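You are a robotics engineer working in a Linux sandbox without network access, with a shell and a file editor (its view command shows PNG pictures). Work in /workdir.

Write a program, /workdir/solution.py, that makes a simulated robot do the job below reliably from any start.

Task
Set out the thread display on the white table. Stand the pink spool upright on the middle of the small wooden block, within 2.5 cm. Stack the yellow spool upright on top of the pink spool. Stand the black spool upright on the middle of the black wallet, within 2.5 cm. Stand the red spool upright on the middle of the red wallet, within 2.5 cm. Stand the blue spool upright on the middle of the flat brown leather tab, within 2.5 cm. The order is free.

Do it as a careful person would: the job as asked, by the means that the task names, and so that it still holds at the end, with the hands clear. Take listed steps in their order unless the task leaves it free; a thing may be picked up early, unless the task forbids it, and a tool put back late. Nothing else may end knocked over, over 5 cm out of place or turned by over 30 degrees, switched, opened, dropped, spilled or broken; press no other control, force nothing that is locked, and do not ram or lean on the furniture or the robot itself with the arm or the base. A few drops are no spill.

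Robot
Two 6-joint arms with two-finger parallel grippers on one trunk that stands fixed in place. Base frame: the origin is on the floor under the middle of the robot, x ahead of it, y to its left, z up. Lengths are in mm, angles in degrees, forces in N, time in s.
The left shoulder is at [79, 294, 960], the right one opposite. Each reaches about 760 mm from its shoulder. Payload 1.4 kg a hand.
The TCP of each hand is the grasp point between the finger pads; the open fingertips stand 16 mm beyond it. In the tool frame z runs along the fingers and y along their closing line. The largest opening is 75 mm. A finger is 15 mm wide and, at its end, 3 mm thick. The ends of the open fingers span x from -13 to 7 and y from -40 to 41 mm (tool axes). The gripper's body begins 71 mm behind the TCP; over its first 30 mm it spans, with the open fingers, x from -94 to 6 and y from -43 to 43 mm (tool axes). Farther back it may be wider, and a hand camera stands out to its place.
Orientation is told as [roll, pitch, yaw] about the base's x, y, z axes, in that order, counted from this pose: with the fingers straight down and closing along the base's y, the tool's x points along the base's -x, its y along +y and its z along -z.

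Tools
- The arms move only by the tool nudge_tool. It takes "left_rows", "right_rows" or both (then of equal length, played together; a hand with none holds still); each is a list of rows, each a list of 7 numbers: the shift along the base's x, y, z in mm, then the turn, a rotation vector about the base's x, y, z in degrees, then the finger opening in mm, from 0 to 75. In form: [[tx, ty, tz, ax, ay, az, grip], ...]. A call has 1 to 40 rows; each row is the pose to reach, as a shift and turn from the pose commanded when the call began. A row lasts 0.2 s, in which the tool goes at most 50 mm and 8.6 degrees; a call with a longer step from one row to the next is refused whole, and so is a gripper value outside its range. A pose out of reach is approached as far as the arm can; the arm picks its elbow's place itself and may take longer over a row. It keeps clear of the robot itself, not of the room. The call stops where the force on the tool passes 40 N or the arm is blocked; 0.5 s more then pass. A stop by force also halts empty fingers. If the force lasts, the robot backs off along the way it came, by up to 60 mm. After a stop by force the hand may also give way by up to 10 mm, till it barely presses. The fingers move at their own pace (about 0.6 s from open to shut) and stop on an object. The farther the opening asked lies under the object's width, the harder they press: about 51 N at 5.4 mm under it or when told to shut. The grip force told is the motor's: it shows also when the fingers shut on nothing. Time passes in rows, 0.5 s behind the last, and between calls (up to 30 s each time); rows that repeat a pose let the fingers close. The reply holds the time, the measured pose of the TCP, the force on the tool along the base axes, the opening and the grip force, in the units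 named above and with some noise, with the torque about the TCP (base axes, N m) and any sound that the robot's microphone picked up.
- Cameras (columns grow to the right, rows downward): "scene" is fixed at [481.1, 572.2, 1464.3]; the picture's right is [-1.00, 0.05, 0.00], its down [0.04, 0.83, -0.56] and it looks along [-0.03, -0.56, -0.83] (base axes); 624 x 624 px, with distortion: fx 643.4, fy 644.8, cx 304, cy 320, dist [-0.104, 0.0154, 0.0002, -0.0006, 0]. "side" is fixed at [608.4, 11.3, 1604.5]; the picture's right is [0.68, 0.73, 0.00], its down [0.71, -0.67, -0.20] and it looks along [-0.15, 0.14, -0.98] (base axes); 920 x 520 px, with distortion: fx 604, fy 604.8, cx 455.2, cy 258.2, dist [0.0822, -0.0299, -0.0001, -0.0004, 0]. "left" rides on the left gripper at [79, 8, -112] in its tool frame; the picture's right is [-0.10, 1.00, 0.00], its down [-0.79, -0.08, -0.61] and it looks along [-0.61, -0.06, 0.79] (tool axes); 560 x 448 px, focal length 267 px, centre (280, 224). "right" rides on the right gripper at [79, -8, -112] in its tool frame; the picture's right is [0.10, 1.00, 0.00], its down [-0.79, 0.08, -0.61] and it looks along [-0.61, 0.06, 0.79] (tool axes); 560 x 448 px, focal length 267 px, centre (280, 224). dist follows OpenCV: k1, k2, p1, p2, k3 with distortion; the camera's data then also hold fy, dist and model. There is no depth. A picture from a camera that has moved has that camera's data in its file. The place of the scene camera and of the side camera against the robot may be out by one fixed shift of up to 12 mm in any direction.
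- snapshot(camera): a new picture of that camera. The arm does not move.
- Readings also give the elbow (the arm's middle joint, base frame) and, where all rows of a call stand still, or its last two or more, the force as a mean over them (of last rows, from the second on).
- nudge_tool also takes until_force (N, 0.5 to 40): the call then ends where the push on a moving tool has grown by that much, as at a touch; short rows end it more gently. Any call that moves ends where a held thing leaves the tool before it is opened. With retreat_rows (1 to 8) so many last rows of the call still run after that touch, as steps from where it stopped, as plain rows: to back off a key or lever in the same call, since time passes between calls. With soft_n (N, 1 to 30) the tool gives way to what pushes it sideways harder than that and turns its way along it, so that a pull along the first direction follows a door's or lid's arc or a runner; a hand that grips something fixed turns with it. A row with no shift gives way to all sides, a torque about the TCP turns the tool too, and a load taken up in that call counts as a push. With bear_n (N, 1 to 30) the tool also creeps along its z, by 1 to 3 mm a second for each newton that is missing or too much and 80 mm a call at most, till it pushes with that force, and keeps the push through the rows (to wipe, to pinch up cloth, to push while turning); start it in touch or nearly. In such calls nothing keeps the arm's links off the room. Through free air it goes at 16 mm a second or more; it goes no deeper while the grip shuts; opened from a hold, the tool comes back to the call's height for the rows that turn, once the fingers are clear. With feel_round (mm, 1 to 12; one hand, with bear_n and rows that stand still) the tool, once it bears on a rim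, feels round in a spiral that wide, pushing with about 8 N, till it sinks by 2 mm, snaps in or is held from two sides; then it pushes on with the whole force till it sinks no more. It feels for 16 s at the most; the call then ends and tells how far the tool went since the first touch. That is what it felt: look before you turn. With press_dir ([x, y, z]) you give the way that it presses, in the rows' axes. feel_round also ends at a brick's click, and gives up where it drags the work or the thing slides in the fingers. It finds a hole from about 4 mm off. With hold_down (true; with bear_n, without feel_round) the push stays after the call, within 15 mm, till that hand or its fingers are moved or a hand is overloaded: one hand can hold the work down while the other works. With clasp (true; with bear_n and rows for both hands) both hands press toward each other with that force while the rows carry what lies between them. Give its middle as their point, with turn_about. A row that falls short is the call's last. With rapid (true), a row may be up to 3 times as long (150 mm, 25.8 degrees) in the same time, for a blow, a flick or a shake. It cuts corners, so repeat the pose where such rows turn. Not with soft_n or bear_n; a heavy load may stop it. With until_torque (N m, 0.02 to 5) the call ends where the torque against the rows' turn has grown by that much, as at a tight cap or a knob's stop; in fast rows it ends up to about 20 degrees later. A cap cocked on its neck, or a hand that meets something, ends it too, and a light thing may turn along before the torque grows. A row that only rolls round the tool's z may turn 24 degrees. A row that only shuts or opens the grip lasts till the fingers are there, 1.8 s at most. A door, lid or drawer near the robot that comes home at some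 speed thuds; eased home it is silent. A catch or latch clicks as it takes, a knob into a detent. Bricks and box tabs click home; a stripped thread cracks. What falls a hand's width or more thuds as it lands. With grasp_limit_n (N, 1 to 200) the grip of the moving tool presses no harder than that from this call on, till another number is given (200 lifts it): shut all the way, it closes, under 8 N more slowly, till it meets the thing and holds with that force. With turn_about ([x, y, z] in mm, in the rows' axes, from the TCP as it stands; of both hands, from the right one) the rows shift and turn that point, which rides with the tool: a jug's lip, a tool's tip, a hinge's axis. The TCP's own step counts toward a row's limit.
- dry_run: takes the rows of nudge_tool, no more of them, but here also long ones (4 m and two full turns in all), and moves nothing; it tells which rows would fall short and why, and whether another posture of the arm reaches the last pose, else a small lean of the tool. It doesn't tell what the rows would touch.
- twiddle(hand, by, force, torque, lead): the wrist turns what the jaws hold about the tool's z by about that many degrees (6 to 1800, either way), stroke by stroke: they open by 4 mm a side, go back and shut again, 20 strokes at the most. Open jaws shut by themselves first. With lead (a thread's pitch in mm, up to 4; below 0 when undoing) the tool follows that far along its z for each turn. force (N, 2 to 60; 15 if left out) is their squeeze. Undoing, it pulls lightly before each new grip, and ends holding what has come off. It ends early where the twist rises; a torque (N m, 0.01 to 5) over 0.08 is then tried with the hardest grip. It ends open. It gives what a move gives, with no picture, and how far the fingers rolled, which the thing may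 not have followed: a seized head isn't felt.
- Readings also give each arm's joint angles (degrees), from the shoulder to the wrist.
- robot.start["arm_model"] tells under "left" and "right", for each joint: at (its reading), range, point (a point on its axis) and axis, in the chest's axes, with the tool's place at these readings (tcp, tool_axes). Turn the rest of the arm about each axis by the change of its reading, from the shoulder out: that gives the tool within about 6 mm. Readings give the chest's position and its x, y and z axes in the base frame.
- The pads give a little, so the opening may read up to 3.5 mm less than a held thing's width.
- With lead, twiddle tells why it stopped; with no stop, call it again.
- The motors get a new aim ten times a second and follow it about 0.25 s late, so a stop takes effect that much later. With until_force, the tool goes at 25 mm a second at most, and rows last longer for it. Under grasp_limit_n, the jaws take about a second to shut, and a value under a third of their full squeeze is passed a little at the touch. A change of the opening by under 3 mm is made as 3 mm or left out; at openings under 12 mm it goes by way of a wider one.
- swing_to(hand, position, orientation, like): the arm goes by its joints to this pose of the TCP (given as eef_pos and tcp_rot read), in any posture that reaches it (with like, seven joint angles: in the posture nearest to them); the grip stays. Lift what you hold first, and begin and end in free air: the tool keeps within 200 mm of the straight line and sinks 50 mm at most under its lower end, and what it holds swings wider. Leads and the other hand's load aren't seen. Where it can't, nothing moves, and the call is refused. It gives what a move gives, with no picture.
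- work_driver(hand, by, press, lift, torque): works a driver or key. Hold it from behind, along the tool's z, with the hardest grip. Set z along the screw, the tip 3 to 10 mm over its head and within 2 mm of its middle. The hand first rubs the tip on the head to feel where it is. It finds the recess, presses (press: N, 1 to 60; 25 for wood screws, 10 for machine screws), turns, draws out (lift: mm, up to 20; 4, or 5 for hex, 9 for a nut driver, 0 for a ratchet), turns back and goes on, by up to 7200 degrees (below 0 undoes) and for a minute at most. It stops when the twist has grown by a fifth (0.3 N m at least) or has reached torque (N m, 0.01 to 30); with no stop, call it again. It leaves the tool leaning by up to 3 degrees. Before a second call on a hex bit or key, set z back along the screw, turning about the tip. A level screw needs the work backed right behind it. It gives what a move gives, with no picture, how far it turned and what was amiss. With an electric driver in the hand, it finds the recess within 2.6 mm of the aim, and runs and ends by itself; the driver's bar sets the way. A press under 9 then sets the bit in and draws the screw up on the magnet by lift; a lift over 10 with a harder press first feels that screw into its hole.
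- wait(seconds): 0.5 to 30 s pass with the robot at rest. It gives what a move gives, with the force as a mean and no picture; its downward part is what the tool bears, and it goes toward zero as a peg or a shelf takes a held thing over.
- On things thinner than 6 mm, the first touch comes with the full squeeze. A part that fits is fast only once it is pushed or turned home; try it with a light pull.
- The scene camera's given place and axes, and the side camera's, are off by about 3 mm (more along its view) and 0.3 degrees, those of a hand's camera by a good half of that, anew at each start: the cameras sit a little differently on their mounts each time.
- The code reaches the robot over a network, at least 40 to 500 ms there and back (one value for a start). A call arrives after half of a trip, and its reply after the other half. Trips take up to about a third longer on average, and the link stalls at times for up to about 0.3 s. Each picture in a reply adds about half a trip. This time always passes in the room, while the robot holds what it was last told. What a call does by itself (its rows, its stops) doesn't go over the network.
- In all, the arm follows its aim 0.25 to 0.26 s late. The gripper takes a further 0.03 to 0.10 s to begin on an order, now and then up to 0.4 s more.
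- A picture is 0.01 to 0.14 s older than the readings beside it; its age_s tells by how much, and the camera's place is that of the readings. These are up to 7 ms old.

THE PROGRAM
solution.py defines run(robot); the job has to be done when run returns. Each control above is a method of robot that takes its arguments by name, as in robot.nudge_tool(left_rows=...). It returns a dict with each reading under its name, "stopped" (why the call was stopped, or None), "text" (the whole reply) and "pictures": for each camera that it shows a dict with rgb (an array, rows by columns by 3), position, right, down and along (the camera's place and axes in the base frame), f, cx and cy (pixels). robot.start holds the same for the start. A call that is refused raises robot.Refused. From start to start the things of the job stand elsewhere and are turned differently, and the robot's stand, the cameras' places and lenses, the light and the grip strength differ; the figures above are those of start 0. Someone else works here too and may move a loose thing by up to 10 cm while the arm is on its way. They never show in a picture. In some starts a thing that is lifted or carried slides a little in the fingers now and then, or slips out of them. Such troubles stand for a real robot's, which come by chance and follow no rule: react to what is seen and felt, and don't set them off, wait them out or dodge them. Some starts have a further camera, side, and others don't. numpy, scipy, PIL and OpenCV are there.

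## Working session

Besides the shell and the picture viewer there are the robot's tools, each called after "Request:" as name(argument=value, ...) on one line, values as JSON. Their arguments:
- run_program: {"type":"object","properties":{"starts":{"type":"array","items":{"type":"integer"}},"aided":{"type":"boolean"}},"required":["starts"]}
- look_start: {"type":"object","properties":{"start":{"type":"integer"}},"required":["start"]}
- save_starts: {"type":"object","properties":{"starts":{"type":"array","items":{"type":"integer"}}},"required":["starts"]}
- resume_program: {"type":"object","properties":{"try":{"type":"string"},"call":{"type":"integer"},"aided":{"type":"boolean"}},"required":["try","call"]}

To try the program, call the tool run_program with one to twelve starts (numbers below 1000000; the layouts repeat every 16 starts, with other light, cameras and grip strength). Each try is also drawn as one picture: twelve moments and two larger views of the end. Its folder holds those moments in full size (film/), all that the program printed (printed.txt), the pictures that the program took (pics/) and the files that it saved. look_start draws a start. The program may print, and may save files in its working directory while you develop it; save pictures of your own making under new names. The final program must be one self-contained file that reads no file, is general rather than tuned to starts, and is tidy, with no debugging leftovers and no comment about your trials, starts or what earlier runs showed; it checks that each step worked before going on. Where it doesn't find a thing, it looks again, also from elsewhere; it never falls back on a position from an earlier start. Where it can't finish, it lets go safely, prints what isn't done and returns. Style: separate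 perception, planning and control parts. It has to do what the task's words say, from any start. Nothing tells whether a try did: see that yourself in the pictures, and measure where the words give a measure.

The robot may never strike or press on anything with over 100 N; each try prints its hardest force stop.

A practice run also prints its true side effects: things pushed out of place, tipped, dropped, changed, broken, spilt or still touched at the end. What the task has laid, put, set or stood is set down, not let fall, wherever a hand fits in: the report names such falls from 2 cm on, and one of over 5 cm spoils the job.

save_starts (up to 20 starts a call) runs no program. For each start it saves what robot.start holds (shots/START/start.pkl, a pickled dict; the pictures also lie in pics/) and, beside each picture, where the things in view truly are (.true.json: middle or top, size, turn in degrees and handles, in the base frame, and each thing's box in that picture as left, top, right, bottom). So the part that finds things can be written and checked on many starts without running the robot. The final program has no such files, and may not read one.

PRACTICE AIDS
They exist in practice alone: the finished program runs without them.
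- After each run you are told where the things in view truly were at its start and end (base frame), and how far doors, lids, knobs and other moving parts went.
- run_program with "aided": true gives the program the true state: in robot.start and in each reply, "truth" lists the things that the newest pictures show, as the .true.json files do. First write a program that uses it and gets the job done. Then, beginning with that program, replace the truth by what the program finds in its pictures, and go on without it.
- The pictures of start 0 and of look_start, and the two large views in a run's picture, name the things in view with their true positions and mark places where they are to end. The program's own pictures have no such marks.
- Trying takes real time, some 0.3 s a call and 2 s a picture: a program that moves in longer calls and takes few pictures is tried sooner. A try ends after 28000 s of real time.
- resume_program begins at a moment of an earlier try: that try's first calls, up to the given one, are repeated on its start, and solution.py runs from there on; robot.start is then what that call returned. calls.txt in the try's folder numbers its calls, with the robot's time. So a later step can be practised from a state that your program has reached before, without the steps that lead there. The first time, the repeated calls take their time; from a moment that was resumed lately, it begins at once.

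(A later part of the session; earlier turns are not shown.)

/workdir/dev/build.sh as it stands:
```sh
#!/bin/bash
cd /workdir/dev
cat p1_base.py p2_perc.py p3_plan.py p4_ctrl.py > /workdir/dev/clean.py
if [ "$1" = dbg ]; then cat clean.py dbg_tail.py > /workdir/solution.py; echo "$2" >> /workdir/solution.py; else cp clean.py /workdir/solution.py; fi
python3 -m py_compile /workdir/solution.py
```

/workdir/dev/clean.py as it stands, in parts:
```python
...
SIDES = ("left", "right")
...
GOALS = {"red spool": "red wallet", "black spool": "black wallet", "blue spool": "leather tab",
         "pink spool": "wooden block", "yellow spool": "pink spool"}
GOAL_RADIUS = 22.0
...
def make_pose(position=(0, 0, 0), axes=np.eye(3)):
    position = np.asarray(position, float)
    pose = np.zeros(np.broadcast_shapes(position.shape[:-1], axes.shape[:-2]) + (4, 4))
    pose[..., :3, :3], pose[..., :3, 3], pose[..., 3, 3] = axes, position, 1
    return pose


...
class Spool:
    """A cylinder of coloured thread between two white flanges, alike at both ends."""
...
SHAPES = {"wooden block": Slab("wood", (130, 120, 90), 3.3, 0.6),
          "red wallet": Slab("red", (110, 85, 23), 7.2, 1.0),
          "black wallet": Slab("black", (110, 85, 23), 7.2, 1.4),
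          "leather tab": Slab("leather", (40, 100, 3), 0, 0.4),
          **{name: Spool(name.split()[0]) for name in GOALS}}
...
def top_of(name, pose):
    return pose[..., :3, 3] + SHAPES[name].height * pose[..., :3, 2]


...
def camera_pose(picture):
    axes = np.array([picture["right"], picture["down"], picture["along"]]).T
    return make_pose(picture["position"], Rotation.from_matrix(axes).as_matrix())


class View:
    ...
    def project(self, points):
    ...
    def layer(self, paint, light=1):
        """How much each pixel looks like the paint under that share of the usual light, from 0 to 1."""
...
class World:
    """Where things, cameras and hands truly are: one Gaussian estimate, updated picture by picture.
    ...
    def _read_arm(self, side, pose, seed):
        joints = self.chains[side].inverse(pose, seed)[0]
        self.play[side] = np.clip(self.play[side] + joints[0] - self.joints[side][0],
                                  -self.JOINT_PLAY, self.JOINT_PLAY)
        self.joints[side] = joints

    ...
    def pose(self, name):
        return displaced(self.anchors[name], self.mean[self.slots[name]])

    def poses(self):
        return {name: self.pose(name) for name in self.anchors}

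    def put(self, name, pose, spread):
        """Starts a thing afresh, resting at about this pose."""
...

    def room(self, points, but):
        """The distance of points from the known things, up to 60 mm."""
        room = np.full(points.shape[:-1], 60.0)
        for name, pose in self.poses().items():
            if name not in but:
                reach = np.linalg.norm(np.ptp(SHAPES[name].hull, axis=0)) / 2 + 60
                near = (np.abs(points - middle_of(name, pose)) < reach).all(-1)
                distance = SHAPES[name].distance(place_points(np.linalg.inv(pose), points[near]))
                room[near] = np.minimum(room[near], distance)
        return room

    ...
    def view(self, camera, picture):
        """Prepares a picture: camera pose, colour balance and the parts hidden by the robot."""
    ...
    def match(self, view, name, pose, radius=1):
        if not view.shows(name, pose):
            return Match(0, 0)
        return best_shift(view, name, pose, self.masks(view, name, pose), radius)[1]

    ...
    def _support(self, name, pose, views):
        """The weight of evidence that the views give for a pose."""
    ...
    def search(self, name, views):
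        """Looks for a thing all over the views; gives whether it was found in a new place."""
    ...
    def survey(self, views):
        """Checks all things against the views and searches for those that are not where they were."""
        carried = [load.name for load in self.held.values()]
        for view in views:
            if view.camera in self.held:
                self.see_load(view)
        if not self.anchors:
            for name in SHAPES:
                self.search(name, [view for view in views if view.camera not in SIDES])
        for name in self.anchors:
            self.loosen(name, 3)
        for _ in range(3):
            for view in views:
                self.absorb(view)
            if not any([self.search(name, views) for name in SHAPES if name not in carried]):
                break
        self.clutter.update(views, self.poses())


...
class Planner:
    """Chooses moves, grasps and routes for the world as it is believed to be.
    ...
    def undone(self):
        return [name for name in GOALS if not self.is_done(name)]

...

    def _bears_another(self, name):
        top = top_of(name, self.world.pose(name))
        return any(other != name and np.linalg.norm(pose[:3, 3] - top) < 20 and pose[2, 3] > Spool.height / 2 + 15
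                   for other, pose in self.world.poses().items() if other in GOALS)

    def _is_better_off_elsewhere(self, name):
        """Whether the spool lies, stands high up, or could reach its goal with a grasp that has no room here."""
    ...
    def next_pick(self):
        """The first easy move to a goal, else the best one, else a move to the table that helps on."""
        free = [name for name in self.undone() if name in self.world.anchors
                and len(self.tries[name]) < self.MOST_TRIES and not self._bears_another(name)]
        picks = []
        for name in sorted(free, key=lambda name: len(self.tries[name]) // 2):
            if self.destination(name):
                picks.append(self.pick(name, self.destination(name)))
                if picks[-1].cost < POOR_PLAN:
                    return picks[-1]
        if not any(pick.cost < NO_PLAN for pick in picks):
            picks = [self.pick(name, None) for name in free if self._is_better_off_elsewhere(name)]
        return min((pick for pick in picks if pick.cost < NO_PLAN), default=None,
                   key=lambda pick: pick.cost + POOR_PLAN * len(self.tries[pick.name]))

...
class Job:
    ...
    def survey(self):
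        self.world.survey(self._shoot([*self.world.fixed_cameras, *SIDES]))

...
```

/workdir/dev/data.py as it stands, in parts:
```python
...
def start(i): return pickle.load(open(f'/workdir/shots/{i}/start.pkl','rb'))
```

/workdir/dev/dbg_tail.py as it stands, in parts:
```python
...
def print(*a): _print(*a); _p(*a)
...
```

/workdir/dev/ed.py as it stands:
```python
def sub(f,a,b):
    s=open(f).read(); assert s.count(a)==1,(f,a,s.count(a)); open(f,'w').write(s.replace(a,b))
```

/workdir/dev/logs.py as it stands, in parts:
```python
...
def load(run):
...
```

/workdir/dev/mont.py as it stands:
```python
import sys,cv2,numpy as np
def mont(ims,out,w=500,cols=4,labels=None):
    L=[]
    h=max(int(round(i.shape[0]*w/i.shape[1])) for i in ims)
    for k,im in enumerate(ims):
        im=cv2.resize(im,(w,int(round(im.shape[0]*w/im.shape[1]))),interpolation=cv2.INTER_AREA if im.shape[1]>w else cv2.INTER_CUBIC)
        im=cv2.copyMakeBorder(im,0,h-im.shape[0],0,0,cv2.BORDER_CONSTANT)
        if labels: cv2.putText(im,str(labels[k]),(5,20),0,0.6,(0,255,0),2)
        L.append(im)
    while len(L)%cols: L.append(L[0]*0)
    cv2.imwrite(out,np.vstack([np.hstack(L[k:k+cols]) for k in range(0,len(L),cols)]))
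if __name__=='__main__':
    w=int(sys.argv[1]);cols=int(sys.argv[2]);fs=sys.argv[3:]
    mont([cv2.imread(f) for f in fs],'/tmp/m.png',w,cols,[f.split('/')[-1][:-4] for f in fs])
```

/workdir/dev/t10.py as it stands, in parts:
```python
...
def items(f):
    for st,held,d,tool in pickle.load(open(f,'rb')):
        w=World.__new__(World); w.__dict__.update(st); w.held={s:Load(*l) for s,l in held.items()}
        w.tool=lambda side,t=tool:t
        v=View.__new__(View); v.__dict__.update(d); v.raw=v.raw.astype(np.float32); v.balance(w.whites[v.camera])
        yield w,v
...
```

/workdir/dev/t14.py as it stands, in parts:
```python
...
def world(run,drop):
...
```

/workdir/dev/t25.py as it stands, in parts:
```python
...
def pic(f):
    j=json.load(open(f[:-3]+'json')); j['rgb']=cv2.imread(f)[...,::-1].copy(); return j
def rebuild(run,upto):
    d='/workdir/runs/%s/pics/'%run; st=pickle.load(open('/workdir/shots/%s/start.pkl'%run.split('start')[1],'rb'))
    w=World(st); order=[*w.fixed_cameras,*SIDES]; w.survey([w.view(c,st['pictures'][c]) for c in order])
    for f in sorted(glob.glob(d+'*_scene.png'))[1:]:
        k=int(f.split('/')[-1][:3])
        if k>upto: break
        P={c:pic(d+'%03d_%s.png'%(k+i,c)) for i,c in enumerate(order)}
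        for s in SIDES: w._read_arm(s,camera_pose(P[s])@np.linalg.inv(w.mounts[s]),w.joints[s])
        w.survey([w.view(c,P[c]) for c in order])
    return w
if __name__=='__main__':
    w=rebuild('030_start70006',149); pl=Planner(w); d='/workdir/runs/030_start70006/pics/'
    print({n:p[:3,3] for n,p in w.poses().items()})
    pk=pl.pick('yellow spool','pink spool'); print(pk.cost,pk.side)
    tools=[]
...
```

View /tmp/m.png

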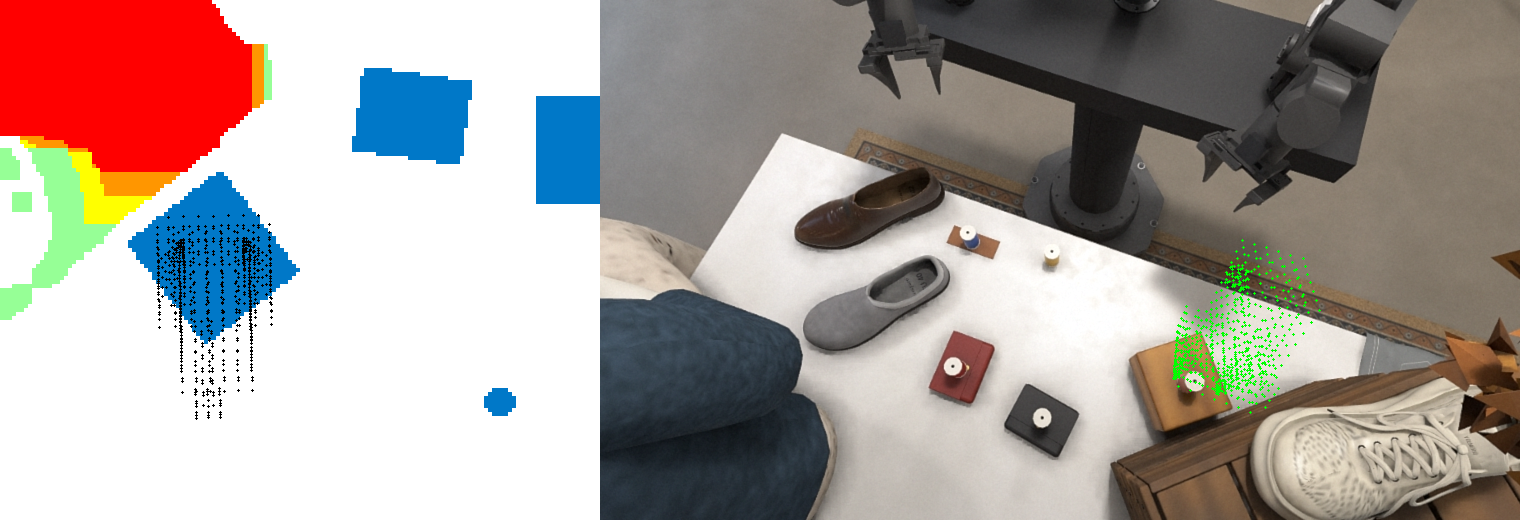

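```bash
cd /workdir/dev && export OMP_NUM_THREADS=1 && cat > t28.py <<'E'
from t25 import *
from mont import mont
d='/workdir/runs/034_start70006/pics/'; st=pickle.load(open('/workdir/shots/70006/start.pkl','rb'))
w=World(st); order=[*w.fixed_cameras,*SIDES]
ims=[];labs=[]
for f in sorted(glob.glob(d+'*_scene.png')):
    k=int(f.split('/')[-1][:3])
    if k>230: continue
    if k==207: w.put('yellow spool',make_pose(top_of('pink spool',w.pose('pink spool'))),3); pk=w.pose('pink spool'); yk=w.pose('yellow spool')
    P={c:pic(d+'%03d_%s.png'%(k+i,c)) for i,c in enumerate(order)}
    for s in SIDES: w._read_arm(s,camera_pose(P[s])@np.linalg.inv(w.mounts[s]),w.joints[s])
    V=[w.view(c,P[c]) for c in order]; w.survey(V); Q=w.poses()
    if k>=175:
        p=Q.get('pink spool',pk if k>200 else None)
        print(k,'pink' if 'pink spool' in Q else 'NO PINK',p[:3,3],'yellow',Q['yellow spool'][:3,3] if 'yellow spool' in Q else None,' '.join('%s %.2f/%.2f s%.2f'%(v.camera,*w.match(v,'pink spool',p,4),w._support('pink spool',p,[v])) for v in V))
    if k>=207:
        for v in V:
            c=v.project(top_of('pink spool',p)).astype(int); x0,y0=np.clip(c-45,0,v.size-90); cr=lambda a:a[y0:y0+90,x0:x0+90]
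            ims.append(np.hstack([cr(v.raw[...,::-1]),cr(np.dstack([v.layer('white')*150,v.hidden*120,v.layer('pink')*255]))]).astype(np.uint8)); labs.append('%d %s'%(k,v.camera))
mont(ims,'/tmp/m.png',440,4,labs)
E
python3 t28.py
```

```text
175 pink [566.9 307.7  92.2] yellow [418.9  16.3  -0.6] scene 0.84/1.00 s0.29 side 0.92/1.00 s0.04 left 0.85/1.00 s0.30 right 0.73/0.89 s0.18
207 NO PINK [566.9 307.7  92.2] yellow [562.3 305.2 147.8] scene 0.44/1.00 s-0.11 side 0.11/1.00 s-0.25 left 0.56/1.00 s0.01 right 0.74/1.00 s0.19
213 NO PINK [566.9 307.7  92.2] yellow [562.6 304.9 147.9] scene 0.49/1.00 s-0.06 side 0.13/1.00 s-0.25 left 0.55/1.00 s-0.00 right 0.74/1.00 s0.19
220 NO PINK [566.9 307.7  92.2] yellow [562.7 304.5 147.9] scene 0.44/1.00 s-0.11 side 0.12/1.00 s-0.25 left 0.75/1.00 s0.20 right 0.74/1.00 s0.19
226 NO PINK [566.9 307.7  92.2] yellow [562.8 304.5 147.9] scene 0.46/1.00 s-0.09 side 0.11/1.00 s-0.25 left 0.64/1.00 s0.09 right 0.80/0.99 s0.25
```

View /tmp/m.png

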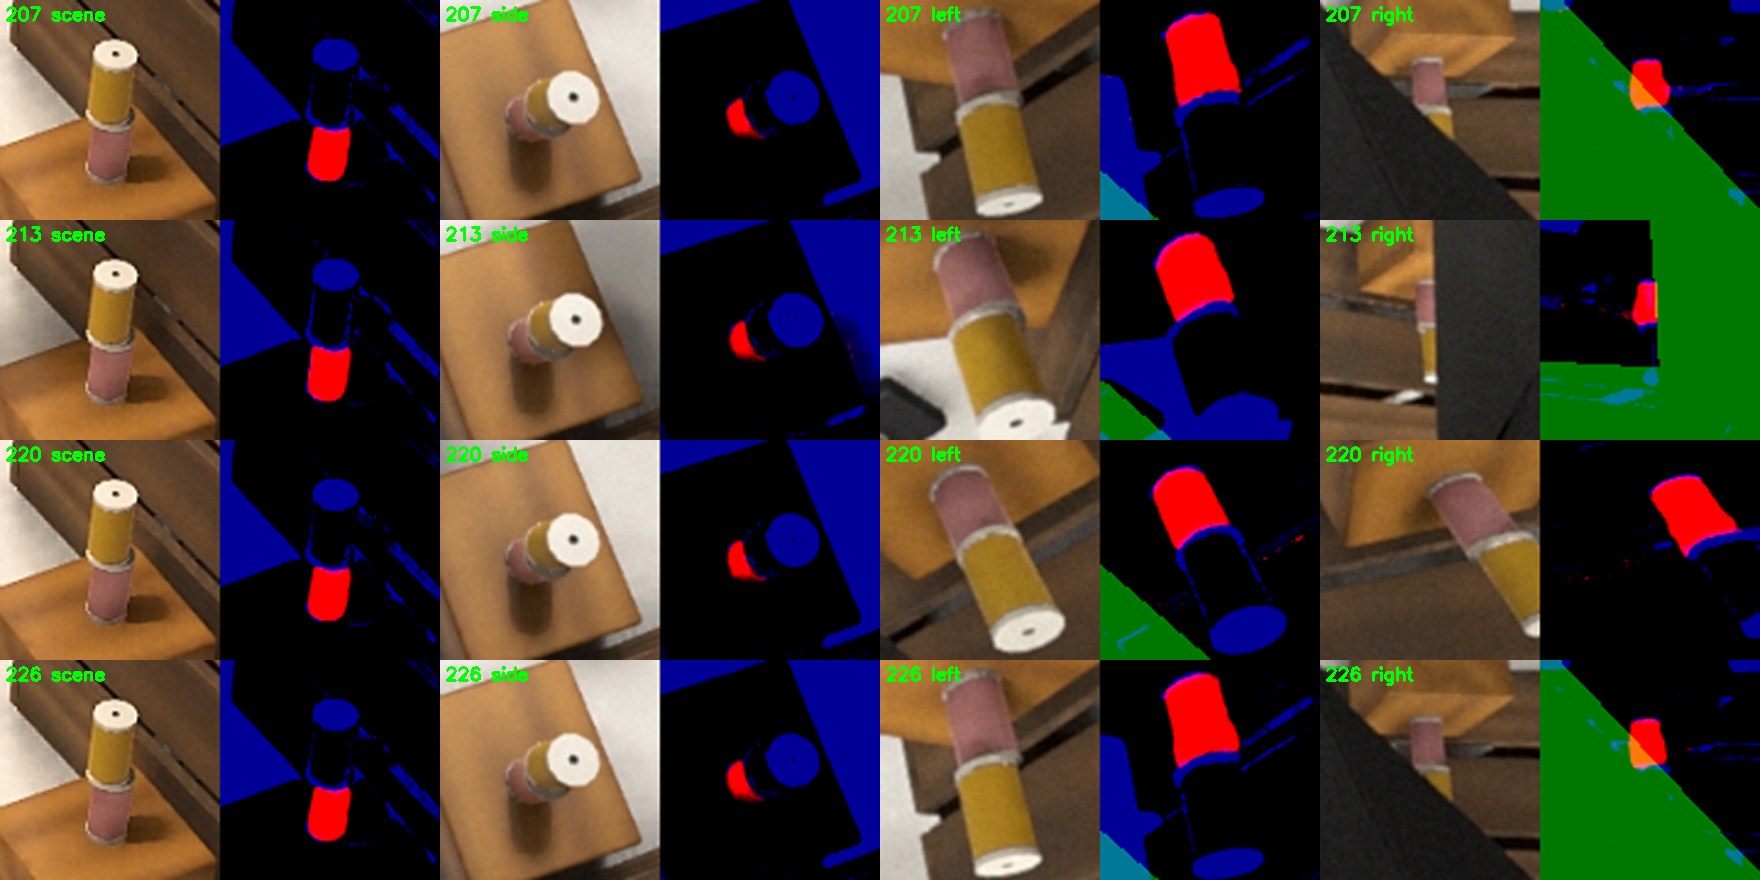

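```bash
cd /workdir/dev && export OMP_NUM_THREADS=1 && cp clean.py keep/clean_v3.py && python3 - <<'E'
from ed import sub
sub('p3_plan.py','''    def _bears_another(self, name):
        top = top_of(name, self.world.pose(name))
        return any(other != name and np.linalg.norm(pose[:3, 3] - top) < 20 and pose[2, 3] > Spool.height / 2 + 15
                   for other, pose in self.world.poses().items() if other in GOALS)

''','')
sub('p3_plan.py','not self._bears_another(name)]','not self.world.bears_another(name)]')
sub('p2_perc.py','''    def room(self, points, but):
''','''    def bears_another(self, name):
        """Whether this is a known spool with another one standing on it."""
        spools = {other: pose for other, pose in self.poses().items() if other in GOALS}
        return name in spools and any(
            other != name and np.linalg.norm(pose[:3, 3] - top_of(name, spools[name])) < 20
            and pose[2, 3] > Spool.height / 2 + 15 for other, pose in spools.items())

    def room(self, points, but):
''')
sub('p2_perc.py','''        """Checks all things against the views and searches for those that are not where they were."""
''','''        """Checks all things against the views and searches for those that are not where they were.

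        The lower spool of a stack is partly hidden; the one on top vouches for it.
        """
''')
sub('p2_perc.py','''            if not any([self.search(name, views) for name in SHAPES if name not in carried]):
''','''            if not any([self.search(name, views) for name in SHAPES
                        if name not in carried and not self.bears_another(name)]):
''')
E
./build.sh && diff keep/clean_v3.py clean.py; awk 'length>120{print FILENAME": "FNR}' clean.py
python3 t28.py
cat > t29.py <<'E'
# the stack is believed to stand, but the pictures show it does not: the belief must be dropped
from t25 import *
for run,upto,k,what in (('030_start70006',149,149,'yellow on the table, pink on the block'),('030_start70006',113,113,'both on the table')):
    w=rebuild(run,upto); d='/workdir/runs/%s/pics/'%run; order=[*w.fixed_cameras,*SIDES]; true={n:w.pose(n)[:3,3] for n in ('pink spool','yellow spool')}
    w.put('pink spool',make_pose(top_of('wooden block',w.pose('wooden block'))+[4,4,1]),3); w.put('yellow spool',make_pose(top_of('pink spool',w.pose('pink spool'))),3)
    w.survey([w.view(c,pic(d+'%03d_%s.png'%(k+i,c))) for i,c in enumerate(order)])
    print(what,{n:(w.pose(n)[:3,3]-true[n] if n in w.anchors else None) for n in true},'undone',Planner(w).undone())
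E
python3 t29.py
```

```text
678a679,685
>     def bears_another(self, name):
>         """Whether this is a known spool with another one standing on it."""
>         spools = {other: pose for other, pose in self.poses().items() if other in GOALS}
>         return name in spools and any(
>             other != name and np.linalg.norm(pose[:3, 3] - top_of(name, spools[name])) < 20
>             and pose[2, 3] > Spool.height / 2 + 15 for other, pose in spools.items())
> 
922c929,932
<         """Checks all things against the views and searches for those that are not where they were."""
---
>         """Checks all things against the views and searches for those that are not where they were.
> 
>         The lower spool of a stack is partly hidden; the one on top vouches for it.
>         """
935c945,946
<             if not any([self.search(name, views) for name in SHAPES if name not in carried]):
---
>             if not any([self.search(name, views) for name in SHAPES
>                         if name not in carried and not self.bears_another(name)]):
1092,1096d1102
<     def _bears_another(self, name):
<         top = top_of(name, self.world.pose(name))
<         return any(other != name and np.linalg.norm(pose[:3, 3] - top) < 20 and pose[2, 3] > Spool.height / 2 + 15
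<                    for other, pose in self.world.poses().items() if other in GOALS)
< 
1109c1115
<                 and len(self.tries[name]) < self.MOST_TRIES and not self._bears_another(name)]
---
>                 and len(self.tries[name]) < self.MOST_TRIES and not self.world.bears_another(name)]
175 pink [566.9 307.7  92.2] yellow [418.9  16.3  -0.6] scene 0.84/1.00 s0.29 side 0.92/1.00 s0.04 left 0.85/1.00 s0.30 right 0.73/0.89 s0.18
207 pink [567.2 308.5  92.4] yellow [562.3 305.2 147.8] scene 0.40/1.00 s-0.15 side 0.12/1.00 s-0.25 left 0.58/1.00 s0.03 right 0.72/1.00 s0.17
213 pink [567.7 307.9  92.4] yellow [562.6 304.9 148. ] scene 0.45/1.00 s-0.10 side 0.12/1.00 s-0.25 left 0.57/1.00 s0.02 right 0.87/1.00 s0.32
220 pink [568.2 307.4  92.4] yellow [562.7 304.5 147.9] scene 0.47/1.00 s-0.08 side 0.12/1.00 s-0.25 left 0.70/1.00 s0.15 right 0.69/1.00 s-0.00
226 pink [567.7 307.9  92.5] yellow [562.8 304.4 147.9] scene 0.44/1.00 s-0.11 side 0.11/1.00 s-0.25 left 0.59/1.00 s0.04 right 0.77/1.00 s0.22
yellow on the table, pink on the block {'pink spool': array([-0.2, -0.2,  0.3]), 'yellow spool': array([-0.1,  0. , -0. ])} undone ['blue spool', 'yellow spool']
both on the table {'pink spool': array([ 0. ,  0.4, -0.2]), 'yellow spool': array([ 0.1,  0.4, -0.2])} undone ['blue spool', 'pink spool', 'yellow spool']
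```

```bash
cd /workdir; md5sum solution.py dev/clean.py dev/keep/*; wc -l solution.py; ls; ls dev | head -100
```

```text
9f9228c0c81d3523d1b0cf355ae4fc7b  solution.py
9f9228c0c81d3523d1b0cf355ae4fc7b  dev/clean.py
63ece37e90acee188ea27295a29592ac  dev/keep/clean_v1.py
cbdcd196f16fb6347cdf125e8a5e9253  dev/keep/clean_v2.py
e6c3993f168faaff172af4c3edfefe7d  dev/keep/clean_v3.py
e864ad7d615d8646ebd4d0de166a1c34  dev/keep/p1_base.py
922daa3e2760c62e19ab14898fdf3b94  dev/keep/p2_perc.py
83ec1466f4dd7ba9027445b1352f1cc4  dev/keep/p2_perc_v2.py
3da3ccec634fada8d87359ae5e918c2e  dev/keep/p3_plan.py
3da3ccec634fada8d87359ae5e918c2e  dev/keep/p3_plan_v2.py
4e3d234ca6db1b3d9c1f7105bab559a9  dev/keep/p4_ctrl.py
1600 solution.py
__pycache__
dev
pics
runs
shots
solution.py
start0
an1.py
an2.py
an3.py
bench.py
build.sh
calls.py
cand.py
clean.py
col.py
col2.py
crop.py
d.py
data.py
dbg_tail.py
ed.py
keep
kin.py
logs.py
mkbench.py
mont.py
old
p1_base.py
p2_old.py
p2_perc.py
p3_plan.py
p4_ctrl.py
passive.py
pic.py
proto.py
replay.py
rp.py
t1.py
t10.py
t11.py
t12.py
t13.py
t14.py
t15.py
t16.py
t2.py
t20.py
t21.py
t22.py
t23.py
t24.py
t25.py
t26.py
t27.py
t28.py
t29.py
t3.py
t4.py
t5.py
t6.py
t6old.py
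t7.py
t8.py
t9.py
track.py
truecam.py
```

```bash
cd /workdir; sed -n 1,520p solution.py
```

```text
"""Sets out the thread display: five spools onto a block, two wallets and a leather tab.

Perception fits shape models of the things to the pictures and, with them, corrects the places of
the cameras and the readings of the arms. Planning chooses a hand and a grasp that reach both ends
of a move with room to spare. Control carries the move out and checks each step by sight and grip.

Lengths are in mm and angles in radians. Poses are 4 x 4 matrices in the table frame: the base
frame raised to the table top. A thing's origin is the middle of its foot.
"""
import itertools
from collections import namedtuple

import cv2
import numpy as np
from scipy.spatial.transform import Rotation

SIDES = ("left", "right")
OTHER = {"left": "right", "right": "left"}
GOALS = {"red spool": "red wallet", "black spool": "black wallet", "blue spool": "leather tab",
         "pink spool": "wooden block", "yellow spool": "pink spool"}
GOAL_RADIUS = 22.0
STACK_RADIUS = 8.0
TABLE_GUESS = 650.0
WORK_AREA = np.array([[280.0, -520.0], [920.0, 520.0]])
DEGREE = np.pi / 180
UP = np.array([0.0, 0.0, 1.0])
FINGERS_DOWN = np.diag([-1.0, 1.0, -1.0])


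# ==================================================================================================
# Geometry: poses, the arms and the shapes of the things
# ==================================================================================================

def unit(vectors):
    return vectors / (np.linalg.norm(vectors, axis=-1, keepdims=True) + 1e-12)


def ramp(values, zero_at, one_at):
    return np.clip((values - zero_at) / (one_at - zero_at), 0, 1)


def turn(rotation_vectors):
    return Rotation.from_rotvec(rotation_vectors).as_matrix()


def about(axis, angles):
    """Rotation matrices about the x (0), y (1) or z (2) axis."""
    return turn(np.multiply.outer(angles, np.eye(3)[axis]))


def make_pose(position=(0, 0, 0), axes=np.eye(3)):
    position = np.asarray(position, float)
    pose = np.zeros(np.broadcast_shapes(position.shape[:-1], axes.shape[:-2]) + (4, 4))
    pose[..., :3, :3], pose[..., :3, 3], pose[..., 3, 3] = axes, position, 1
    return pose


def place_points(pose, points):
    return points @ np.swapaxes(pose[..., :3, :3], -1, -2) + pose[..., None, :3, 3]


def displaced(pose, step):
    """The pose shifted by step[:3] and turned about its own origin by step[3:]."""
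    return make_pose(pose[..., :3, 3] + step[..., :3], turn(step[..., 3:]) @ pose[..., :3, :3])


def displacement(start, end):
    """The step that takes start to end."""
    rotation = end[..., :3, :3] @ np.swapaxes(start[..., :3, :3], -1, -2)
    return np.concatenate([end[..., :3, 3] - start[..., :3, 3],
                           Rotation.from_matrix(rotation).as_rotvec()], axis=-1)


def raised(pose, height):
    return make_pose(height * UP) @ pose


def tilt(pose):
    return np.arccos(np.clip(pose[2, 2], -1, 1))


def is_lying(pose):
    return tilt(pose) > 45 * DEGREE


def corners(xs, ys, zs):
    return np.array(list(itertools.product(xs, ys, zs)), float)


def hand_parts(side, opening):
    """Convex parts of a hand in the tool frame: the two fingers first, then body, wrist, camera."""
    gap, across = opening / 2, 9 if side == "left" else -9
    finger = np.vstack([corners([-11, 5], [gap, gap + 3], [16]),
                        corners([-50, 6], [gap, gap + 26], [-66])])
    camera = corners(*[[-12, 12]] * 3) @ about(1, -38 * DEGREE).T + [87.5, across, -123]
    return [finger, finger * [1, -1, 1],
            corners([-94, 6], [-gap - 26, gap + 26], [-101, -66]),
            corners([-94, -45], [-gap - 15, gap + 15], [-66, -50]),
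            corners([-115, -14], [-35, 35], [-230, -101]),
            corners([-15, 80], [across - 5, across + 5], [-135, -120]),
            camera]


class Chain:
    """The six turning joints of an arm, in the base frame; works on many postures at once."""

    MOVING = [0, 1, 3, 4, 5, 6]
    STRAIGHTEST_ELBOW = 27 * DEGREE

    def __init__(self, start, side):
        model = start["arm_model"][side]
        chest = make_pose(start["chest position"], np.array(start["chest axes"]).T)
        self.zero = np.radians(model["at"])[self.MOVING]
        self.low, self.high = np.radians(model["range"])[self.MOVING].T
        self.low[2] = max(self.low[2], self.STRAIGHTEST_ELBOW)
        self.points = place_points(chest, np.array(model["point"]))[self.MOVING]
        self.axes = unit(np.array(model["axis"])[self.MOVING] @ chest[:3, :3].T)
        tool_axes = Rotation.from_matrix(np.array(model["tool_axes"]).T).as_matrix()
        self.tool = chest @ make_pose(model["tcp"], tool_axes)

    def forward(self, joints):
        """The tool's pose, and a point on and the direction of each joint's axis."""
        link = np.broadcast_to(np.eye(4), joints.shape[:-1] + (4, 4))
        points, axes = [], []
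        for k, (point, axis) in enumerate(zip(self.points, self.axes)):
            points.append(link[..., :3, :3] @ point + link[..., :3, 3])
            axes.append(link[..., :3, :3] @ axis)
            rotation = turn(np.multiply.outer(joints[..., k] - self.zero[k], axis))
            link = link @ make_pose(point - rotation @ point, rotation)
        return link @ self.tool, np.stack(points, -2), np.stack(axes, -2)

    def inverse(self, poses, seed, low=-np.inf, high=np.inf):
        """Joint angles between low and high for the poses, and by how much they fall short."""
        joints = np.broadcast_to(seed, poses.shape[:-2] + (6,)).copy()
        lever = np.array([1, 1, 1, 200, 200, 200])
        for _ in range(30):
            tool, points, axes = self.forward(joints)
            error = displacement(tool, poses) * lever
            slopes = np.concatenate([np.cross(axes, tool[..., None, :3, 3] - points), axes], -1) * lever
            normal = slopes @ np.swapaxes(slopes, -1, -2) + 20 * np.eye(6)
            step = np.linalg.solve(normal, slopes @ error[..., None])[..., 0]
            step /= np.maximum(1, np.abs(step).max(-1, keepdims=True) / 0.35)
            before, joints = joints, np.clip(joints + step, low, high)
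            if np.abs(joints - before).max() < 1e-4:
                break
        return joints, np.linalg.norm(error, axis=-1)

    def bearing(self, point):
        """The direction from the shoulder to a point, about the vertical."""
        return np.arctan2(point[..., 1] - self.points[0, 1], point[..., 0] - self.points[0, 0])


class Spool:
    """A cylinder of coloured thread between two white flanges, alike at both ends."""

    radius, thread_radius, height, flange = 15.0, 14.0, 56.0, 3.8
    breadth, roughness = 36.0, 0.2
    LYING = make_pose([height / 2, 0, radius], about(1, -np.pi / 2))
    END_FOR_END = make_pose(height * UP, about(0, np.pi))

    def __init__(self, paint):
        self.paint = paint
        angles = np.linspace(0, 2 * np.pi, 16, endpoint=False)
        rim = self.radius * np.stack([np.cos(angles), np.sin(angles), 0 * angles], 1)
        self.hull = np.vstack([rim, rim + self.height * UP])

    def distance(self, points):
        outside = np.stack([np.hypot(points[..., 0], points[..., 1]) - self.radius,
                            np.abs(points[..., 2] - self.height / 2) - self.height / 2], -1)
        return np.linalg.norm(np.maximum(outside, 0), axis=-1) + np.minimum(outside.max(-1), 0)

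    def outline(self, eye):
        """Points round the thread as seen from eye, in order, with tangents and outward directions."""
        reach = max(np.hypot(eye[0], eye[1]), self.radius + 1)
        bearing, limb = np.arctan2(eye[1], eye[0]), np.arccos(self.thread_radius / reach)
        overhang = np.sqrt(self.radius ** 2 - self.thread_radius ** 2) / reach
        low = self.flange + 1.5 + overhang * max(0, -eye[2])
        high = self.height - self.flange - 1.5 - overhang * max(0, eye[2] - self.height)
        pieces = []
        for way, level in ((1, self.height - self.flange), (-1, self.flange)):
            radial = about(2, bearing + way * limb * np.linspace(-0.85, 0.85, 9))[:, :, 0]
            radius = self.radius if way * (eye[2] - level) > 0 else self.thread_radius
            pieces.append((level * UP + radius * radial, np.cross(UP, radial), way * UP))
            if high > low:
                radial = about(2, bearing + way * limb)[:, 0]
                levels = np.linspace(low, high, 12)[::-way, None]
                pieces.append((levels * UP + self.thread_radius * radial, UP, radial))
        return [np.vstack(part) for part in zip(*(np.broadcast_arrays(*p) for p in pieces))]

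    def postures(self):
        """Sets of ways to rest, the likelier first, each with the thing's middle over the origin."""
        return [np.eye(4)[None], make_pose(axes=about(2, np.arange(8) * np.pi / 8)) @ self.LYING]


class Slab:
    """A box with rounded edges."""

    def __init__(self, paint, size, rounding, roughness):
        self.paint, self.size, self.height = paint, np.array(size, float), size[2]
        self.breadth, self.rounding, self.roughness = np.sqrt(size[0] * size[1]), rounding, roughness
        self.hull = corners([-0.5, 0.5], [-0.5, 0.5], [0, 1]) * self.size
        self.core = corners(*[[-0.5, 0.5]] * 3) * (self.size - 0.8 * rounding) + self.height / 2 * UP

    def distance(self, points):
        outside = np.abs(points - self.height / 2 * UP) - self.size / 2
        return np.linalg.norm(np.maximum(outside, 0), axis=-1) + np.minimum(outside.max(-1), 0)

    def outline(self, eye):
        """Points on the silhouette as seen from eye, with tangents and outward directions."""
        core, middle, axes = self.size / 2 - self.rounding, self.height / 2 * UP, np.eye(3)
        eye = eye - middle
        pieces = []
        for k, a, b in itertools.product(range(3), (-1, 1), (-1, 1)):
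            i, j, count = (k + 1) % 3, (k + 2) % 3, round(core[k] / 4)
            if count and (a * eye[i] > core[i]) != (b * eye[j] > core[j]):
                edge = a * core[i] * axes[i] + b * core[j] * axes[j]
                outward = unit(np.cross(axes[k], eye - edge))
                outward *= np.sign(outward @ edge)
                along = np.linspace(-0.95, 0.95, count)[:, None] * core[k] * axes[k]
                pieces.append((middle + edge + self.rounding * outward + along, axes[k], outward))
        return [np.vstack(part) for part in zip(*(np.broadcast_arrays(*p) for p in pieces))]

    def postures(self):
        """Sets of ways to rest, each with the thing's middle over the origin."""
        return [make_pose(axes=about(2, np.arange(12) * np.pi / 12))]


SHAPES = {"wooden block": Slab("wood", (130, 120, 90), 3.3, 0.6),
          "red wallet": Slab("red", (110, 85, 23), 7.2, 1.0),
          "black wallet": Slab("black", (110, 85, 23), 7.2, 1.4),
          "leather tab": Slab("leather", (40, 100, 3), 0, 0.4),
          **{name: Spool(name.split()[0]) for name in GOALS}}


def middle_of(name, pose):
    return pose[..., :3, 3] + SHAPES[name].height / 2 * pose[..., :3, 2]


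def top_of(name, pose):
    return pose[..., :3, 3] + SHAPES[name].height * pose[..., :3, 2]


# ==================================================================================================
# Perception
# ==================================================================================================

# Hue and its half range in degrees, least and greatest saturation, least brightness.
PAINTS = {"blue": (223, 15, 0.37, 2, 0.12), "yellow": (44.5, 8, 0.48, 2, 0.25),
          "pink": (-1, 19, 0.11, 0.52, 0.3), "red": (1, 11, 0.42, 2, 0.15),
          "wood": (31.5, 5, 0.48, 2, 0.2), "leather": (22.5, 5, 0.41, 2, 0.15)}
BLACK_THREAD, SHADOW_RANGE = 0.15, 200.0
GOOD_MATCH, SURE_MATCH = 0.55, 0.8
LEAST_SUPPORT, FIRM_SUPPORT = 0.12, 0.5
CELL = 4.0
GRID = np.stack(np.meshgrid(*(np.arange(*ends, CELL) for ends in WORK_AREA.T), 0, indexing="ij"), -1)[:, :, 0]
Match = namedtuple("Match", "score seen")
Load = namedtuple("Load", "name in_hand as_grasped")
Masks = namedtuple("Masks", "hidden backdrop alike")


def fill_hull(image, pixels):
    hull = cv2.convexHull(np.round(np.clip(pixels, -3000, 3000) * 8).astype(np.int32))
    cv2.fillConvexPoly(image, hull, 1, cv2.LINE_8, 3)


def square(width):
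    return np.ones((width, width), np.uint8)


def opened(mask, width):
    """The mask without its parts narrower than width."""
    return cv2.morphologyEx(mask.astype(np.uint8), cv2.MORPH_OPEN, square(width))


def sample(image, pixels):
    pixels = pixels.astype(np.float32)
    return cv2.remap(image, pixels[..., 0], pixels[..., 1], cv2.INTER_LINEAR,
                     borderMode=cv2.BORDER_REPLICATE)


def camera_pose(picture):
    axes = np.array([picture["right"], picture["down"], picture["along"]]).T
    return make_pose(picture["position"], Rotation.from_matrix(axes).as_matrix())


class View:
    """One picture with its camera model. Its pose, colours and hidden parts are set by the World."""

    def __init__(self, camera, picture):
        self.camera, self.raw = camera, picture["rgb"].astype(np.float32)
        self.given = self.pose = camera_pose(picture)
        self.focal = np.array([picture["f"], picture.get("fy", picture["f"])])
        self.centre = np.array([picture["cx"], picture["cy"]]) - 0.5
        self.distortion = picture.get("dist")
        self.size = np.array(self.raw.shape[1::-1])
        self.hidden = np.zeros(self.raw.shape[:2], np.uint8)
        self.joints = self.rgb = self.light = self.hsv = None
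        self.layers, self.tolerance = {}, 18

    @property
    def eye(self):
        return self.pose[:3, 3]

    def depth(self, points):
        return (points - self.eye) @ self.pose[:3, 2]

    def project(self, points):
        local = (points - self.eye) @ self.pose[:3, :3]
        flat = local[..., :2] / np.maximum(local[..., 2:], 5)
        if self.distortion is not None:
            k1, k2, p1, p2, k3 = self.distortion
            x, y = flat[..., 0], flat[..., 1]
            r2 = np.minimum(x * x + y * y, 1.5)
            gain = 1 + r2 * (k1 + r2 * (k2 + r2 * k3))
            flat = np.stack([x * gain + 2 * p1 * x * y + p2 * (r2 + 2 * x * x),
                             y * gain + 2 * p2 * x * y + p1 * (r2 + 2 * y * y)], -1)
        return flat * self.focal + self.centre

    def slopes(self, points):
        """Pixels moved per mm along each axis, as n x 2 x 3."""
        return np.stack([self.project(points + a / 2) - self.project(points - a / 2)
                         for a in np.eye(3)], -1)

    def at_height(self, pixel, height):
        """The point at that height which shows at the pixel; None if the ray does not get there."""
        aim = np.array(pixel, float)
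        for _ in range(4):
            ray = self.pose[:3, :3] @ np.append((aim - self.centre) / self.focal, 1)
            aim += pixel - self.project(self.eye + 100 * ray)
        if ray[2] > -0.05 or height > self.eye[2]:
            return None
        return self.eye + ray * (height - self.eye[2]) / ray[2]

    def inside(self, pixels):
        return ((pixels >= 1) & (pixels <= self.size - 2)).all(-1)

    def white_level(self):
        """The colour of the lit table top, from the bright part of the area before the robot."""
        spots = corners(np.arange(400, 800, 8), np.arange(-280, 280, 8), [0])
        pixels = self.project(spots)
        pixels = pixels[self.inside(pixels)].astype(int)
        colours = self.raw[pixels[:, 1], pixels[:, 0]] if len(pixels) > 200 else self.raw.reshape(-1, 3)
        brightness = colours.mean(1)
        level = np.percentile(brightness, 90)
        bright = colours[brightness > 0.6 * level]
        bright = bright[bright.max(1) <= max(249, np.percentile(bright.max(1), 10))]
        return level * np.median(bright / bright.mean(1, keepdims=True), axis=0)

    def balance(self, white):
        self.rgb = (self.raw / white).astype(np.float32)
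        self.light = self.rgb ** 2.2
        self.hsv = cv2.cvtColor(cv2.GaussianBlur(self.rgb, (0, 0), 0.7), cv2.COLOR_RGB2HSV)

    def light_on(self, name, pose):
        """The share of the usual light that a black spool gets in a hand's shadow, told by its thread."""
        axis = place_points(pose, np.outer(np.linspace(0.2, 0.8, 9), Spool.height * UP))
        if name != "black spool" or self.depth(axis).max() > SHADOW_RANGE:
            return 1
        thread = np.percentile(sample(self.hsv, self.project(axis)[None])[..., 2], 30)
        return np.clip(np.round(float(thread) / BLACK_THREAD, 1), 0.5, 1)

    def layer(self, paint, light=1):
        """How much each pixel looks like the paint under that share of the usual light, from 0 to 1."""
        if (paint, light) not in self.layers:
            hue, saturation, value = cv2.split(self.hsv * np.float32([1, 1, 1 / light]))
            if paint == "table":
                likeness = self._table_pixels()
            elif paint == "black":
                likeness = ramp(value, 0.42, 0.30) * ramp(saturation * value, 0.12, 0.07)
            elif paint == "white":
                paleness = self.rgb.min(2) + 0.05
                ridges = paleness / cv2.morphologyEx(cv2.blur(paleness, (2, 2)), cv2.MORPH_OPEN, square(7))
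                likeness = np.maximum(ramp(value, 0.28, 0.40) * ramp(saturation, 0.32, 0.18), ramp(ridges, 1.25, 1.6))
            else:
                middle, spread, palest, richest, darkest = PAINTS[paint]
                if paint + " spool" in GOALS:
                    palest = np.maximum(palest * self._thread_richness(), 0.11)
                likeness = (ramp(np.abs((hue - middle + 180) % 360 - 180), 1.25 * spread, 0.8 * spread)
                            * ramp(saturation, 0.85 * palest, 1.15 * palest)
                            * ramp(saturation, 1.1 * richest, 0.9 * richest)
                            * ramp(value, 0.7 * darkest, darkest))
            self.layers[paint, light] = likeness.astype(np.float32)
        return self.layers[paint, light]

    def _table_pixels(self):
        """Pale, smooth regions that reach the brightness of the white top somewhere."""
        _, saturation, value = cv2.split(cv2.cvtColor(cv2.GaussianBlur(self.rgb, (0, 0), 1.2), cv2.COLOR_RGB2HSV))
        slope = np.hypot(*np.gradient(np.log(value + 0.02)))
        smooth = ((saturation < 0.2) & (value > 0.4) & (slope < 0.03)).astype(np.uint8)
        count, labels = cv2.connectedComponents(smooth, connectivity=4)
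        white = np.bincount(labels[value > 0.85], minlength=count) > 150
        white[0] = False
        return cv2.dilate(white[labels].astype(np.uint8), square(5))

    def _thread_richness(self):
        """The share of its saturation that upright thread keeps: seen steeply it mirrors the table."""
        flat = (np.indices(self.size).T - self.centre) / self.focal
        rays = unit(np.dstack([flat, np.ones(flat.shape[:2])])) @ self.pose[:3, :3].T
        return np.interp(np.hypot(rays[..., 0], rays[..., 1]), [0.25, 0.65], [0.55, 1])

    def cover(self, mask, points):
        """Marks the picture of a convex body in the mask."""
        if self.depth(points).max() > 15:
            fill_hull(mask, self.project(points))

    def shows(self, name, pose):
        """Whether the thing would lie before the camera and at least partly in the picture."""
        hull = place_points(pose, SHAPES[name].hull)
        pixels = self.project(hull)
        return (self.depth(hull).min() > 25 and (pixels.max(0) > 0).all()
                and (pixels.min(0) < self.size).all())

    def outline(self, name, pose):
        """The thing's outline as points in space, their pixels, and outward normals in the picture."""
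        points, tangents, outward = SHAPES[name].outline(pose[:3, :3].T @ (self.eye - pose[:3, 3]))
        points = place_points(pose, points)
        pixels = self.project(points)
        along, away = (self.project(points + 0.1 * d @ pose[:3, :3].T) - pixels for d in (tangents, outward))
        normals = unit(along)[:, ::-1] * [1, -1]
        return points, pixels, normals * np.sign((normals * away).sum(1, keepdims=True))


def match_region(view, name, pose, masks, radius):
    """Scores the thing's coloured region at each shift up to radius, as maps of score and share seen.

    Paint is no sign before a thing of the same paint; white flanges are one before any painted thing.
    """
    shape = SHAPES[name]
    outline, hull = view.outline(name, pose)[1], view.project(place_points(pose, shape.hull))
    rim = int(np.clip(0.12 * np.ptp(hull, axis=0).min(), 3, 8))
    low = np.floor(np.maximum(hull.min(0), -radius - 60)).astype(int) - rim - 1
    high = np.ceil(np.minimum(hull.max(0), view.size + radius + 60)).astype(int) + rim + 2
    body, painted = np.zeros((2, *(high - low)[::-1]), np.uint8)
    if isinstance(shape, Spool):
        fill_hull(body, hull - low)
        cv2.fillPoly(painted, [np.round((outline - low) * 8).astype(np.int32)], 1, cv2.LINE_8, 3)
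    else:
        fill_hull(painted, outline - low)
    body |= painted
    around, flanges = cv2.dilate(body, square(2 * rim + 1)) - body, body - painted
    painted = cv2.erode(painted, square(3))

    def window(image):
        shift = np.float32([[1, 0, radius - low[0]], [0, 1, radius - low[1]]])
        size = tuple(map(int, high - low + 2 * radius))
        return cv2.warpAffine(image, shift, size, flags=cv2.INTER_NEAREST).astype(np.float32)

    def sums(region, layer, among):
        """The layer's sum over the region and the region's area, both among the given pixels."""
        return np.array([cv2.matchTemplate(image, region.astype(np.float32), cv2.TM_CCORR)
                         for image in (layer * among, among)])

    def share(found, region, if_unseen):
        doubt = 2 + 0.02 * region.sum()
        return (found[0] + doubt * if_unseen) / (found[1] + doubt)

    light = view.light_on(name, pose)
    visible, paint = window(1 - masks.hidden), window(view.layer(shape.paint, light))
    plain = visible * (1 - cv2.dilate(window(masks.alike), square(5)))
    signs, strays, whole = sums(painted, paint, plain), sums(around, paint, plain), 1
    if isinstance(shape, Spool):
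        white, dim_white = window(view.layer("white")), window(view.layer("white", light))
        near_white, backed = cv2.dilate(white, square(3)), visible * cv2.erode(window(masks.backdrop), square(7))
        clearness = ramp(np.linalg.norm(np.cross(pose[:3, 2], unit(view.eye - pose[:3, 3]))), 0.25, 0.45)
        whole = ((0.3 + 0.7 * ramp(share(sums(flanges, dim_white, visible), flanges, 0.6), 0.1, 0.6))
                 * (1 - clearness * ramp(share(sums(painted, paint, visible), painted, 0.6), 0.6, 0.2)))
        signs, strays = clearness * signs, clearness * strays
        if backed.any():
            signs, strays = signs + 3 * sums(flanges, near_white, backed), strays + sums(around, white, backed)
    score = share(signs, painted, 0.5) - 0.8 * share(strays, around, 0.2)
    return score * whole, np.clip(signs[1] / max(painted.sum(), 90), 0, 1)


def merit(score, seen):
    return (score - 0.3) * ramp(seen, 0, 0.6)


def best_shift(view, name, pose, masks, radius):
    """The shift in the picture at which the thing matches best, and that match."""
    score, seen = match_region(view, name, pose, masks, radius)
    row, column = np.unravel_index(merit(score, seen).argmax(), score.shape)
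    return np.array([column, row]) - radius, Match(score[row, column], seen[row, column])


def find_edges(view, name, pose, masks, reach):
    """Seeks the paint's edge across the outline.

    Gives the outline's points with an edge, their normals, how far out the edge lies in pixels,
    and how many points were open to view.
    """
    points, pixels, normals = view.outline(name, pose)
    offsets = np.arange(-reach - 4, reach + 4.1, 0.5)
    probes = pixels[:, None] + offsets[:, None] * normals[:, None]
    sideways = (normals[:, ::-1] * [1, -1])[:, None]
    colour = sum(sample(view.light, probes + k * sideways) for k in (-1, 0, 1)) / 3
    paint = sample(view.layer(SHAPES[name].paint, view.light_on(name, pose)), probes)
    own = np.zeros_like(masks.alike)
    view.cover(own, place_points(pose, SHAPES[name].hull))
    blocked = (sample(masks.hidden | (masks.alike > cv2.dilate(own, square(3))), probes) > 0) | ~view.inside(probes)
    spots, rows = np.arange(8, len(offsets) - 8), np.arange(len(points))
    drop = sum(paint[:, spots - k] - paint[:, spots + k] for k in (3, 4, 5, 6)) / 4
    drop *= ~(blocked[:, spots - 4] | blocked[:, spots] | blocked[:, spots + 4])
    sharpness = np.linalg.norm(colour[:, spots + 1] - colour[:, spots - 1], axis=2)
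    best = (np.maximum(drop, 0) * np.sqrt(sharpness) * (1 - 0.3 * (offsets[spots] / reach) ** 2)).argmax(1)
    profile = colour[rows[:, None], spots[best, None] + np.arange(-5, 6)]
    inner, contrast = profile[:, :3].mean(1), profile[:, -3:].mean(1) - profile[:, :3].mean(1)
    strength = (contrast ** 2).sum(1) + 1e-9
    beyond = np.clip(((profile[:, 1:-1] - inner[:, None]) * contrast[:, None]).sum(2) / strength[:, None], 0, 1)
    misses = offsets[spots[best]] + 0.5 * (4.5 - beyond.sum(1))
    found = (drop[rows, best] > 0.45) & (strength > 0.001)
    return points[found], normals[found], misses[found], (found | ~blocked.any(1)).sum()


def edge_noise(view, name, points):
    return 0.45 + SHAPES[name].roughness * view.focal[0] / view.depth(points)


def edge_agreement(view, name, pose, masks):
    """The share of the outline along which the picture has an edge of the thing's shape."""
    points, normals, misses, in_view = find_edges(view, name, pose, masks, 2)
```

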